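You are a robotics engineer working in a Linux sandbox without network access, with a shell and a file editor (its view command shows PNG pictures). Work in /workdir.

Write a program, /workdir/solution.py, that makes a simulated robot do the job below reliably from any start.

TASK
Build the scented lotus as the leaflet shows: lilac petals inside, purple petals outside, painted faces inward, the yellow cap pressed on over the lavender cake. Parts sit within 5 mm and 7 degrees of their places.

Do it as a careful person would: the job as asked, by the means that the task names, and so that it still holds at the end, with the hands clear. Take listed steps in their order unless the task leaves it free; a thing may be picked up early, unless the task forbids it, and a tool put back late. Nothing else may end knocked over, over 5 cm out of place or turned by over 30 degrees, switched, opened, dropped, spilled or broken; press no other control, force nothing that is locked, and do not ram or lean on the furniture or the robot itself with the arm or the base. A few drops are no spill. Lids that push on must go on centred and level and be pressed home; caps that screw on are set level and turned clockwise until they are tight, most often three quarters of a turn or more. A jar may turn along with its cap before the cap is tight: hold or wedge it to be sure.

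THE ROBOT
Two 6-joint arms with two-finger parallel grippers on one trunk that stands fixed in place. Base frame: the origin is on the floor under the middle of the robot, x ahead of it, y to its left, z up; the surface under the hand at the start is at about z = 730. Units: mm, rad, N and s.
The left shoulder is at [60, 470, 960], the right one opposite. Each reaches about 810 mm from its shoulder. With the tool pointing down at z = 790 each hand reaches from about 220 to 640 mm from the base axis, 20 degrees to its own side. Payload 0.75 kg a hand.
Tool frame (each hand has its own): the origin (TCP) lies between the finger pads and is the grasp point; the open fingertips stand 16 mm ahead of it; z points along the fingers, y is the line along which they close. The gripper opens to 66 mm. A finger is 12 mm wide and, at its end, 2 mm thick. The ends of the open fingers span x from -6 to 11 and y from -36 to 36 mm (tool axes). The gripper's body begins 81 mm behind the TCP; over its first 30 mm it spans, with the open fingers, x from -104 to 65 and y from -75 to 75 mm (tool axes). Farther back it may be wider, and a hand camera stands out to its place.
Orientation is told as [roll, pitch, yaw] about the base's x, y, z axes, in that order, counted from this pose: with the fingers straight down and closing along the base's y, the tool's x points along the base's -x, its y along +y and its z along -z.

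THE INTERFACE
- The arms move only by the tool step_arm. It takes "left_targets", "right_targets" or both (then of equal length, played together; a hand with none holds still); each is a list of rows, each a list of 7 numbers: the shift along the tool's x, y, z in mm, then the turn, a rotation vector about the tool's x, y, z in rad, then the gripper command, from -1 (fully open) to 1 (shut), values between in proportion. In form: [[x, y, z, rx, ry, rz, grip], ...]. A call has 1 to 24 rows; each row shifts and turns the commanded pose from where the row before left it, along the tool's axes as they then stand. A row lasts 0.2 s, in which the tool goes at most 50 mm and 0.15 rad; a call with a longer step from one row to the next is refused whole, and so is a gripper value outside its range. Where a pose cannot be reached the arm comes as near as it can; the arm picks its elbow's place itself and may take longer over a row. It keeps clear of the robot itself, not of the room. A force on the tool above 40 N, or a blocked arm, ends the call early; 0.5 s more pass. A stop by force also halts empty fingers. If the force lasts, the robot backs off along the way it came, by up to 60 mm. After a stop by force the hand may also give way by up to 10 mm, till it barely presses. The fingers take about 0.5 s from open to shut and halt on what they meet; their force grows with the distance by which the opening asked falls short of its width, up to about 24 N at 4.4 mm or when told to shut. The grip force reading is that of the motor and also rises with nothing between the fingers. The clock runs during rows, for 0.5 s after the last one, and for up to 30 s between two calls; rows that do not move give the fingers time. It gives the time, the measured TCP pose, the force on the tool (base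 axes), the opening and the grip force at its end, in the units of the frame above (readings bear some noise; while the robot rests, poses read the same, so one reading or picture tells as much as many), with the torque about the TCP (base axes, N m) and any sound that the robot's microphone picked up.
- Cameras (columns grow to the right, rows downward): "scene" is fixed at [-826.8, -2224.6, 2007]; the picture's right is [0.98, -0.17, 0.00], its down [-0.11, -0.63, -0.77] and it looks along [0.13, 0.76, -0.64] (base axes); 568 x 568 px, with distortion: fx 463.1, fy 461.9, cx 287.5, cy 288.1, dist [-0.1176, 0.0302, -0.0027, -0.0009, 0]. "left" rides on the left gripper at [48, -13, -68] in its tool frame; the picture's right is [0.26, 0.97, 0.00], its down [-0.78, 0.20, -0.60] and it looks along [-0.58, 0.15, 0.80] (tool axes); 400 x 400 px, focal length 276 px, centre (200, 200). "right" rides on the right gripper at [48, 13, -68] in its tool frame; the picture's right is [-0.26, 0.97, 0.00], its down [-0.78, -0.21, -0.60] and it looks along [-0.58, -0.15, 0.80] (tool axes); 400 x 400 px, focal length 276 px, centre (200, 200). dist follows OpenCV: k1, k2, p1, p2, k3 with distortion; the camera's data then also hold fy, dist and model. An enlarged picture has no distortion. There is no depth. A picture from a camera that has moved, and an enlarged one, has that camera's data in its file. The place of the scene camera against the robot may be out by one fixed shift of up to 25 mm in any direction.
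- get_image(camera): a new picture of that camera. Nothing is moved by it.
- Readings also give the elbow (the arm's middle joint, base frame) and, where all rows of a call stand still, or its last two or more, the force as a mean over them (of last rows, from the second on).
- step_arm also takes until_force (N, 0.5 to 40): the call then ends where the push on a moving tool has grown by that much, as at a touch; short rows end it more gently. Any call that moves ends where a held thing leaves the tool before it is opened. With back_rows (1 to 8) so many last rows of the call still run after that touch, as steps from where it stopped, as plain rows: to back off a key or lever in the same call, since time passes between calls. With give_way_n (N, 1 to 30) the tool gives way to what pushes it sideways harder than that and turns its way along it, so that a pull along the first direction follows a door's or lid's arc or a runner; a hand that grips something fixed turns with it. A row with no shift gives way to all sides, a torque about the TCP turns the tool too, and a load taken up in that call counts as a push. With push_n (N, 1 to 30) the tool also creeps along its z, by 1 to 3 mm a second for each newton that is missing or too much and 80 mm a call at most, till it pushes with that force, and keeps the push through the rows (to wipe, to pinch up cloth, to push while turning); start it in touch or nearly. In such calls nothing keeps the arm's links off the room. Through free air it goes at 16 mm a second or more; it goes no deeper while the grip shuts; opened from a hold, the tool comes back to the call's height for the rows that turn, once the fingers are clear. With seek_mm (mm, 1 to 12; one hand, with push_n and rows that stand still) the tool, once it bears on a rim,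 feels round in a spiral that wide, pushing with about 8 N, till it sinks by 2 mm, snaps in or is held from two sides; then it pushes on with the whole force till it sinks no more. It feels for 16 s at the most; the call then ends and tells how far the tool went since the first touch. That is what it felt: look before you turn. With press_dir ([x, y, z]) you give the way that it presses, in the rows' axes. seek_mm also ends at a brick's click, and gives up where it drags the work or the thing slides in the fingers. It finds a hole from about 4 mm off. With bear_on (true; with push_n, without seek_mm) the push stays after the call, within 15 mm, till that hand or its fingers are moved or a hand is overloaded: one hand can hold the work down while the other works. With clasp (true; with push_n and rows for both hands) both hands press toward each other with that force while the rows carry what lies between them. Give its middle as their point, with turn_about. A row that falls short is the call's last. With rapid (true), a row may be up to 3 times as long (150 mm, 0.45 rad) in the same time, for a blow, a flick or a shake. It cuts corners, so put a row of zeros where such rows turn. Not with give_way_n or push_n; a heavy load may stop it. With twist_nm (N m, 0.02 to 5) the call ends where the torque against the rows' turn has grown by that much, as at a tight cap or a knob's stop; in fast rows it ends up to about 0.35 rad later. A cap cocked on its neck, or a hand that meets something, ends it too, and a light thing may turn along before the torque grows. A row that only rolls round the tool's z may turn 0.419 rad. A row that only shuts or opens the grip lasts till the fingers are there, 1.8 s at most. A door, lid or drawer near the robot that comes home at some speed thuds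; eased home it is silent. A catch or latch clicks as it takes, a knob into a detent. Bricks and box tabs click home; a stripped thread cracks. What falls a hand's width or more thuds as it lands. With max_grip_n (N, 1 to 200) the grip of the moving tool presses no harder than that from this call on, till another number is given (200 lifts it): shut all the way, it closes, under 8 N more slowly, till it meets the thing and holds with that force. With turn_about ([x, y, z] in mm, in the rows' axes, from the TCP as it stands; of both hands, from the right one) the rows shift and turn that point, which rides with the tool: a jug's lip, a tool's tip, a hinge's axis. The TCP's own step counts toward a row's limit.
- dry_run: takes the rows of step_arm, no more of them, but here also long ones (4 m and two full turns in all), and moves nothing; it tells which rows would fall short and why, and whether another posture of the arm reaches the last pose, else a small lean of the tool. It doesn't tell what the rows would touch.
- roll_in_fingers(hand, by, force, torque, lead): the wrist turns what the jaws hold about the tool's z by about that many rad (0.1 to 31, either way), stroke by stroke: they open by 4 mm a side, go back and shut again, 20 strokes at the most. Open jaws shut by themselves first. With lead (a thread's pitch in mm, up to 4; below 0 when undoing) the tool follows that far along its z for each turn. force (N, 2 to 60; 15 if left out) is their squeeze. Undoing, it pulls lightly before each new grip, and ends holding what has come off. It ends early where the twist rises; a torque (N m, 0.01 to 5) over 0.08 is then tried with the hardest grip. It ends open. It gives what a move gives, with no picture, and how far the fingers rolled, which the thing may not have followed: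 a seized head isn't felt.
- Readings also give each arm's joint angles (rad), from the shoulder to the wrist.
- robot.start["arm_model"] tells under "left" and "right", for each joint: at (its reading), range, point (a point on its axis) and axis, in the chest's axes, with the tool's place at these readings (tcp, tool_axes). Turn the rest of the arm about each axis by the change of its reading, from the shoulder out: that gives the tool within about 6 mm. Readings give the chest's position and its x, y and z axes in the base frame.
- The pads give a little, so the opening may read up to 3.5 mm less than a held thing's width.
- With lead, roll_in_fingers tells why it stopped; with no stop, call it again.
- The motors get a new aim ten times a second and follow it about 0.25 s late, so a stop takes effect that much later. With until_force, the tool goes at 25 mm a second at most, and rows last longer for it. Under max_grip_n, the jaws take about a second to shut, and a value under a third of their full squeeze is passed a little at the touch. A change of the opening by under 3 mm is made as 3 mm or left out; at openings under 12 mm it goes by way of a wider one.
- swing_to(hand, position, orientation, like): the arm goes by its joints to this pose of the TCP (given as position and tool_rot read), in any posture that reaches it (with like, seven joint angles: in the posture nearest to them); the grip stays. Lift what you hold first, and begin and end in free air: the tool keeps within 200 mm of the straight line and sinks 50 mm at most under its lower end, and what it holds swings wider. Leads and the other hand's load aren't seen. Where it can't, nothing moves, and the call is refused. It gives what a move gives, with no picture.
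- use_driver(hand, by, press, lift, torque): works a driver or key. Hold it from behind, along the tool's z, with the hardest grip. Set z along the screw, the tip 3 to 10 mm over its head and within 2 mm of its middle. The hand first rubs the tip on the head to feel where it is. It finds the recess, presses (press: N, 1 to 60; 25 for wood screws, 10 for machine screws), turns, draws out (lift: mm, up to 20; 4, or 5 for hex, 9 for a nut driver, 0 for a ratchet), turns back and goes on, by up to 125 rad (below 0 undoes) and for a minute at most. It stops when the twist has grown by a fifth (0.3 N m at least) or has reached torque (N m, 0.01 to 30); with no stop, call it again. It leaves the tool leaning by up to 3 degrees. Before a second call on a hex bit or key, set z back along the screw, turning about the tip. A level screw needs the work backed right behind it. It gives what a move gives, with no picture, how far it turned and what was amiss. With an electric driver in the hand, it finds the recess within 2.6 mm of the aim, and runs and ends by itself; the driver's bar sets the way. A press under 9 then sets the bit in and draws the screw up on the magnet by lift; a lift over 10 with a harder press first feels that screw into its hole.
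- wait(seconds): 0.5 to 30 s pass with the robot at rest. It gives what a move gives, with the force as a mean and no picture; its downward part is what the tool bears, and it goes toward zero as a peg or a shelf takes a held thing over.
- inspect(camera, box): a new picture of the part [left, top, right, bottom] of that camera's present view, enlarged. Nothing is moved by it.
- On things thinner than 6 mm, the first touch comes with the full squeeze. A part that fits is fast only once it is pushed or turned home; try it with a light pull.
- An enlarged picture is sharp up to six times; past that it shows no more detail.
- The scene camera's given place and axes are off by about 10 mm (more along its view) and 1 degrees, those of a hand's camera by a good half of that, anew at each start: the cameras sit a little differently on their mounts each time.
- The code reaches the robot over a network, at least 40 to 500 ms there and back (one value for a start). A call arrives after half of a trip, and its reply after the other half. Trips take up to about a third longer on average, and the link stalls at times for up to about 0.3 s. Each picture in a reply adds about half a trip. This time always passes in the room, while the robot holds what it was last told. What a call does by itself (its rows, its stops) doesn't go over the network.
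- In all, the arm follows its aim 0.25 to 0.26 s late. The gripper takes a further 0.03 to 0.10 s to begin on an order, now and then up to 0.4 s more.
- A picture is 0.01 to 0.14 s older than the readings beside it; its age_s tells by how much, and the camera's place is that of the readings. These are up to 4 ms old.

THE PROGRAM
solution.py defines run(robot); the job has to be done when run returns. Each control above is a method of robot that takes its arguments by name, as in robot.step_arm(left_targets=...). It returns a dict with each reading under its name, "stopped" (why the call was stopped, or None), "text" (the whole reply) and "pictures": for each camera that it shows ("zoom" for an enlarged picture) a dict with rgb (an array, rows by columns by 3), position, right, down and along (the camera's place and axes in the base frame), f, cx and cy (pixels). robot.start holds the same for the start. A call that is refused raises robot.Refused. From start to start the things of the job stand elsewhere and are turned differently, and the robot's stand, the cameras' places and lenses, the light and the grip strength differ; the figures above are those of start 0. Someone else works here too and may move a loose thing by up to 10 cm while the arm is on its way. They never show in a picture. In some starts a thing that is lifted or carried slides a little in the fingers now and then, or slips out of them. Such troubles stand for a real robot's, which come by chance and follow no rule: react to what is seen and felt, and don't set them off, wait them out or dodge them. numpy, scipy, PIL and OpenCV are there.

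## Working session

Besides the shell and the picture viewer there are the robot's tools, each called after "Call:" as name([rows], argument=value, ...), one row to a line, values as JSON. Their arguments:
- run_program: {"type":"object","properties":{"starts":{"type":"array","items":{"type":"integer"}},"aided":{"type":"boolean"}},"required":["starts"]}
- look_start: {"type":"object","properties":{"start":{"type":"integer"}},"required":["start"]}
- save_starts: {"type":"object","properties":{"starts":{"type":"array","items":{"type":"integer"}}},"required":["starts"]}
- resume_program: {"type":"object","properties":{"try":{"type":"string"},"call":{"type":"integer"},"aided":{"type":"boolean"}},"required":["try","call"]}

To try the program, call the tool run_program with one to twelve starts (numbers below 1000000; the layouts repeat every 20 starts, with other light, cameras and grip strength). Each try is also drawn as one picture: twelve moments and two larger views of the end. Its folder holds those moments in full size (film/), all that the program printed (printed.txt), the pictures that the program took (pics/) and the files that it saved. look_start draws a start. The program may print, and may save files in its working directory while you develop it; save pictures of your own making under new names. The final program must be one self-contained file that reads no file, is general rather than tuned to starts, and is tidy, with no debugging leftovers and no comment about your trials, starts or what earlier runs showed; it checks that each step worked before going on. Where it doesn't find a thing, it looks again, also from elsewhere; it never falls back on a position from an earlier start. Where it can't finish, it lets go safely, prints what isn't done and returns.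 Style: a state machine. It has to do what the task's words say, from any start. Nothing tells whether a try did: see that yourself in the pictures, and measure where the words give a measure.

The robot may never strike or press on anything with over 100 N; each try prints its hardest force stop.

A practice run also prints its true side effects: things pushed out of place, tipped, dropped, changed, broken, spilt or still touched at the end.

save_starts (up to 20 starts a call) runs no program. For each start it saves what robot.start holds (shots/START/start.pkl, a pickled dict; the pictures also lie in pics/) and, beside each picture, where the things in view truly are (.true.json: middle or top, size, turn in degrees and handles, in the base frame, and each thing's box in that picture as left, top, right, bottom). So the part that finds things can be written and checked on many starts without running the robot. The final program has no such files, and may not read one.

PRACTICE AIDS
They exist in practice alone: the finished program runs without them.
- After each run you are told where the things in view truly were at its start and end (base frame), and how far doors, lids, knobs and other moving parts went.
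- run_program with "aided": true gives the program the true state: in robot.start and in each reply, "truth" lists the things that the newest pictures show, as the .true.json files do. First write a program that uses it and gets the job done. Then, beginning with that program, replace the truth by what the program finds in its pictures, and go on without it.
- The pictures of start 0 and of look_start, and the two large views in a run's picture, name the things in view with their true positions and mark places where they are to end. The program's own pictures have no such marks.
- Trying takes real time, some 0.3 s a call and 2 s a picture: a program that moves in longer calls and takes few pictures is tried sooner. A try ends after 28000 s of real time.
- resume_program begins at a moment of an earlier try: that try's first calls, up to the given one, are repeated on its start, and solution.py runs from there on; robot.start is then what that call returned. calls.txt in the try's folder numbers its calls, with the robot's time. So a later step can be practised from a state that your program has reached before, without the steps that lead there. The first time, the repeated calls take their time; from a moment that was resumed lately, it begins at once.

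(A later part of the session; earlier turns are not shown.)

View /workdir/tmp/m.png

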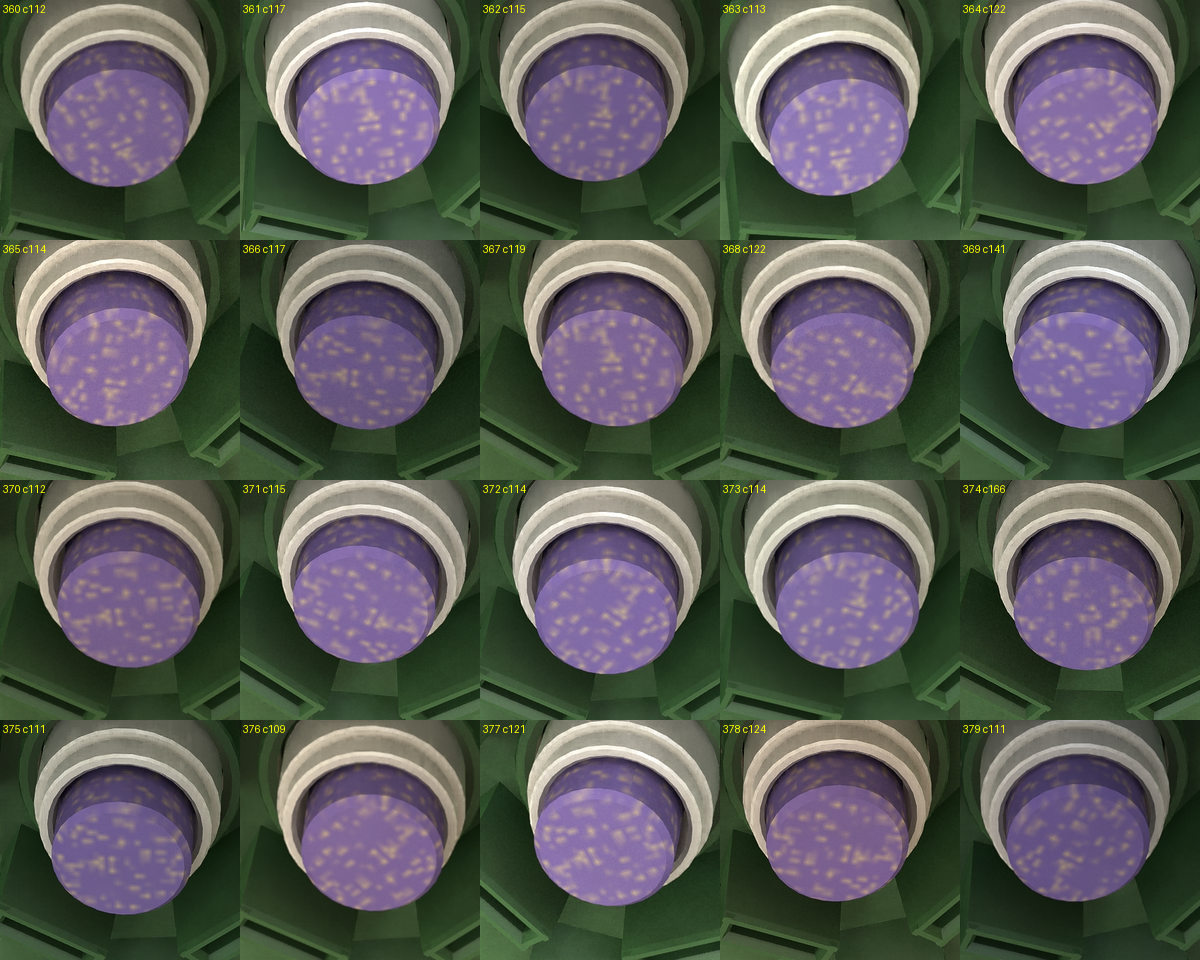

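View /workdir/tmp/m2.png

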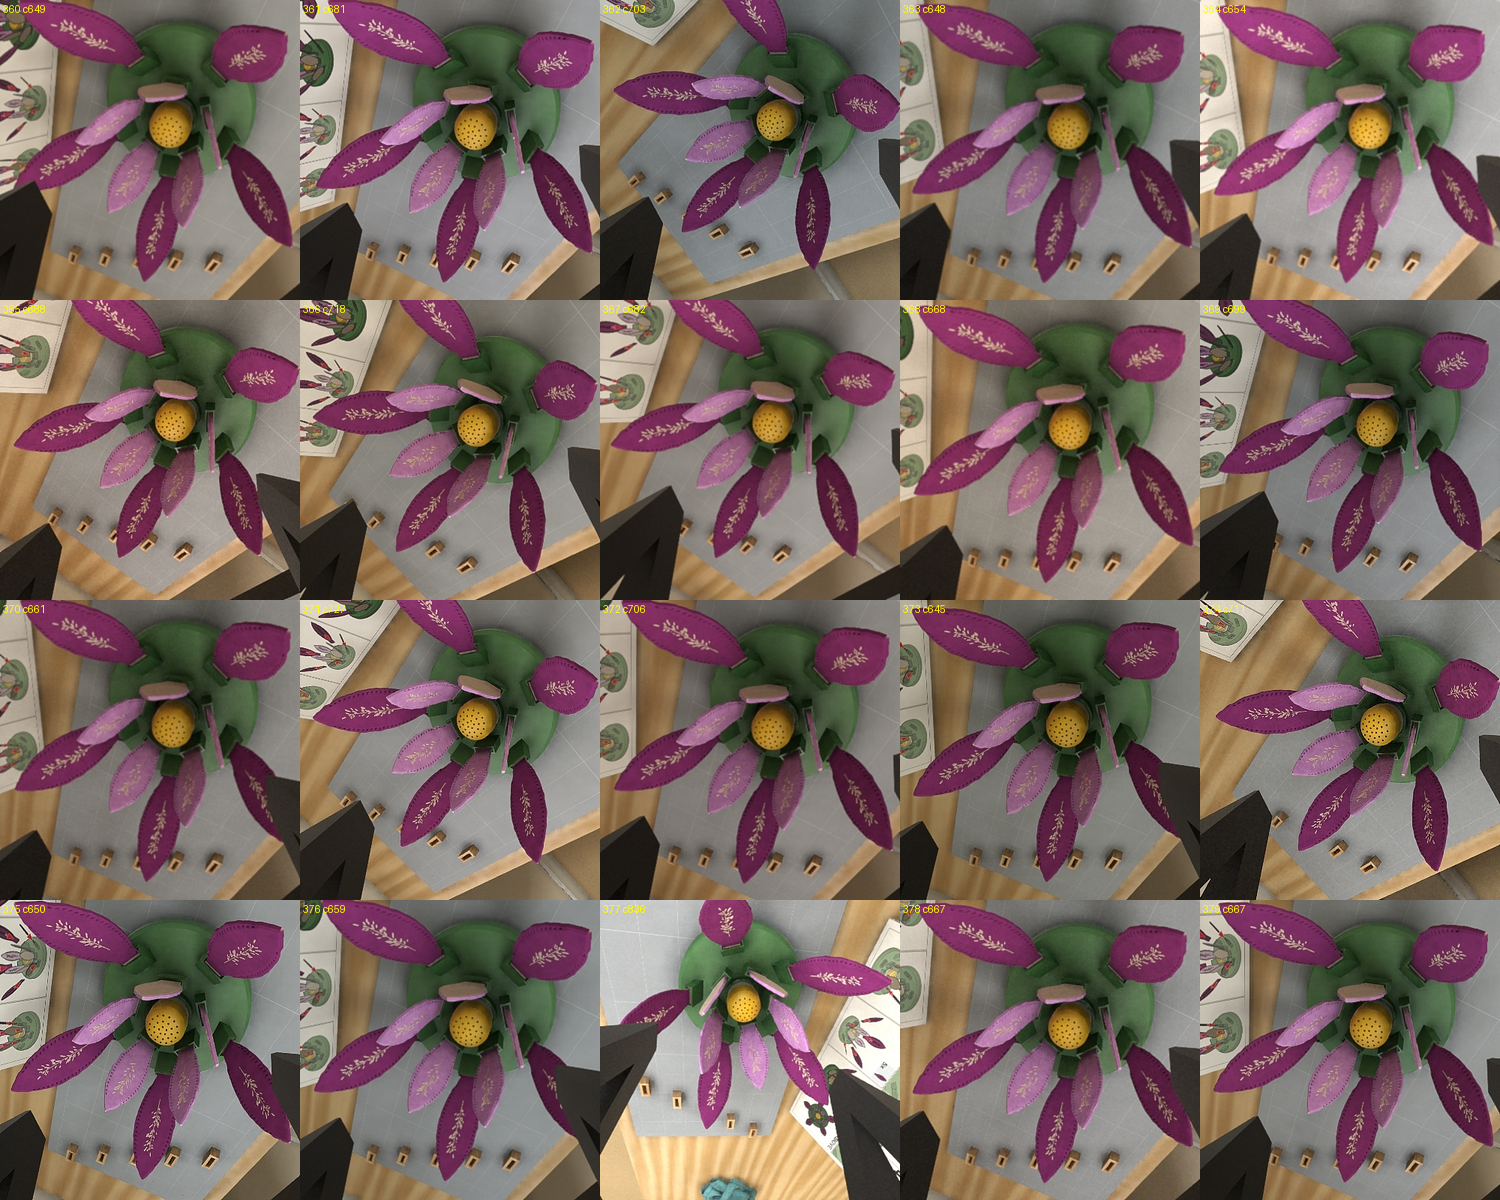

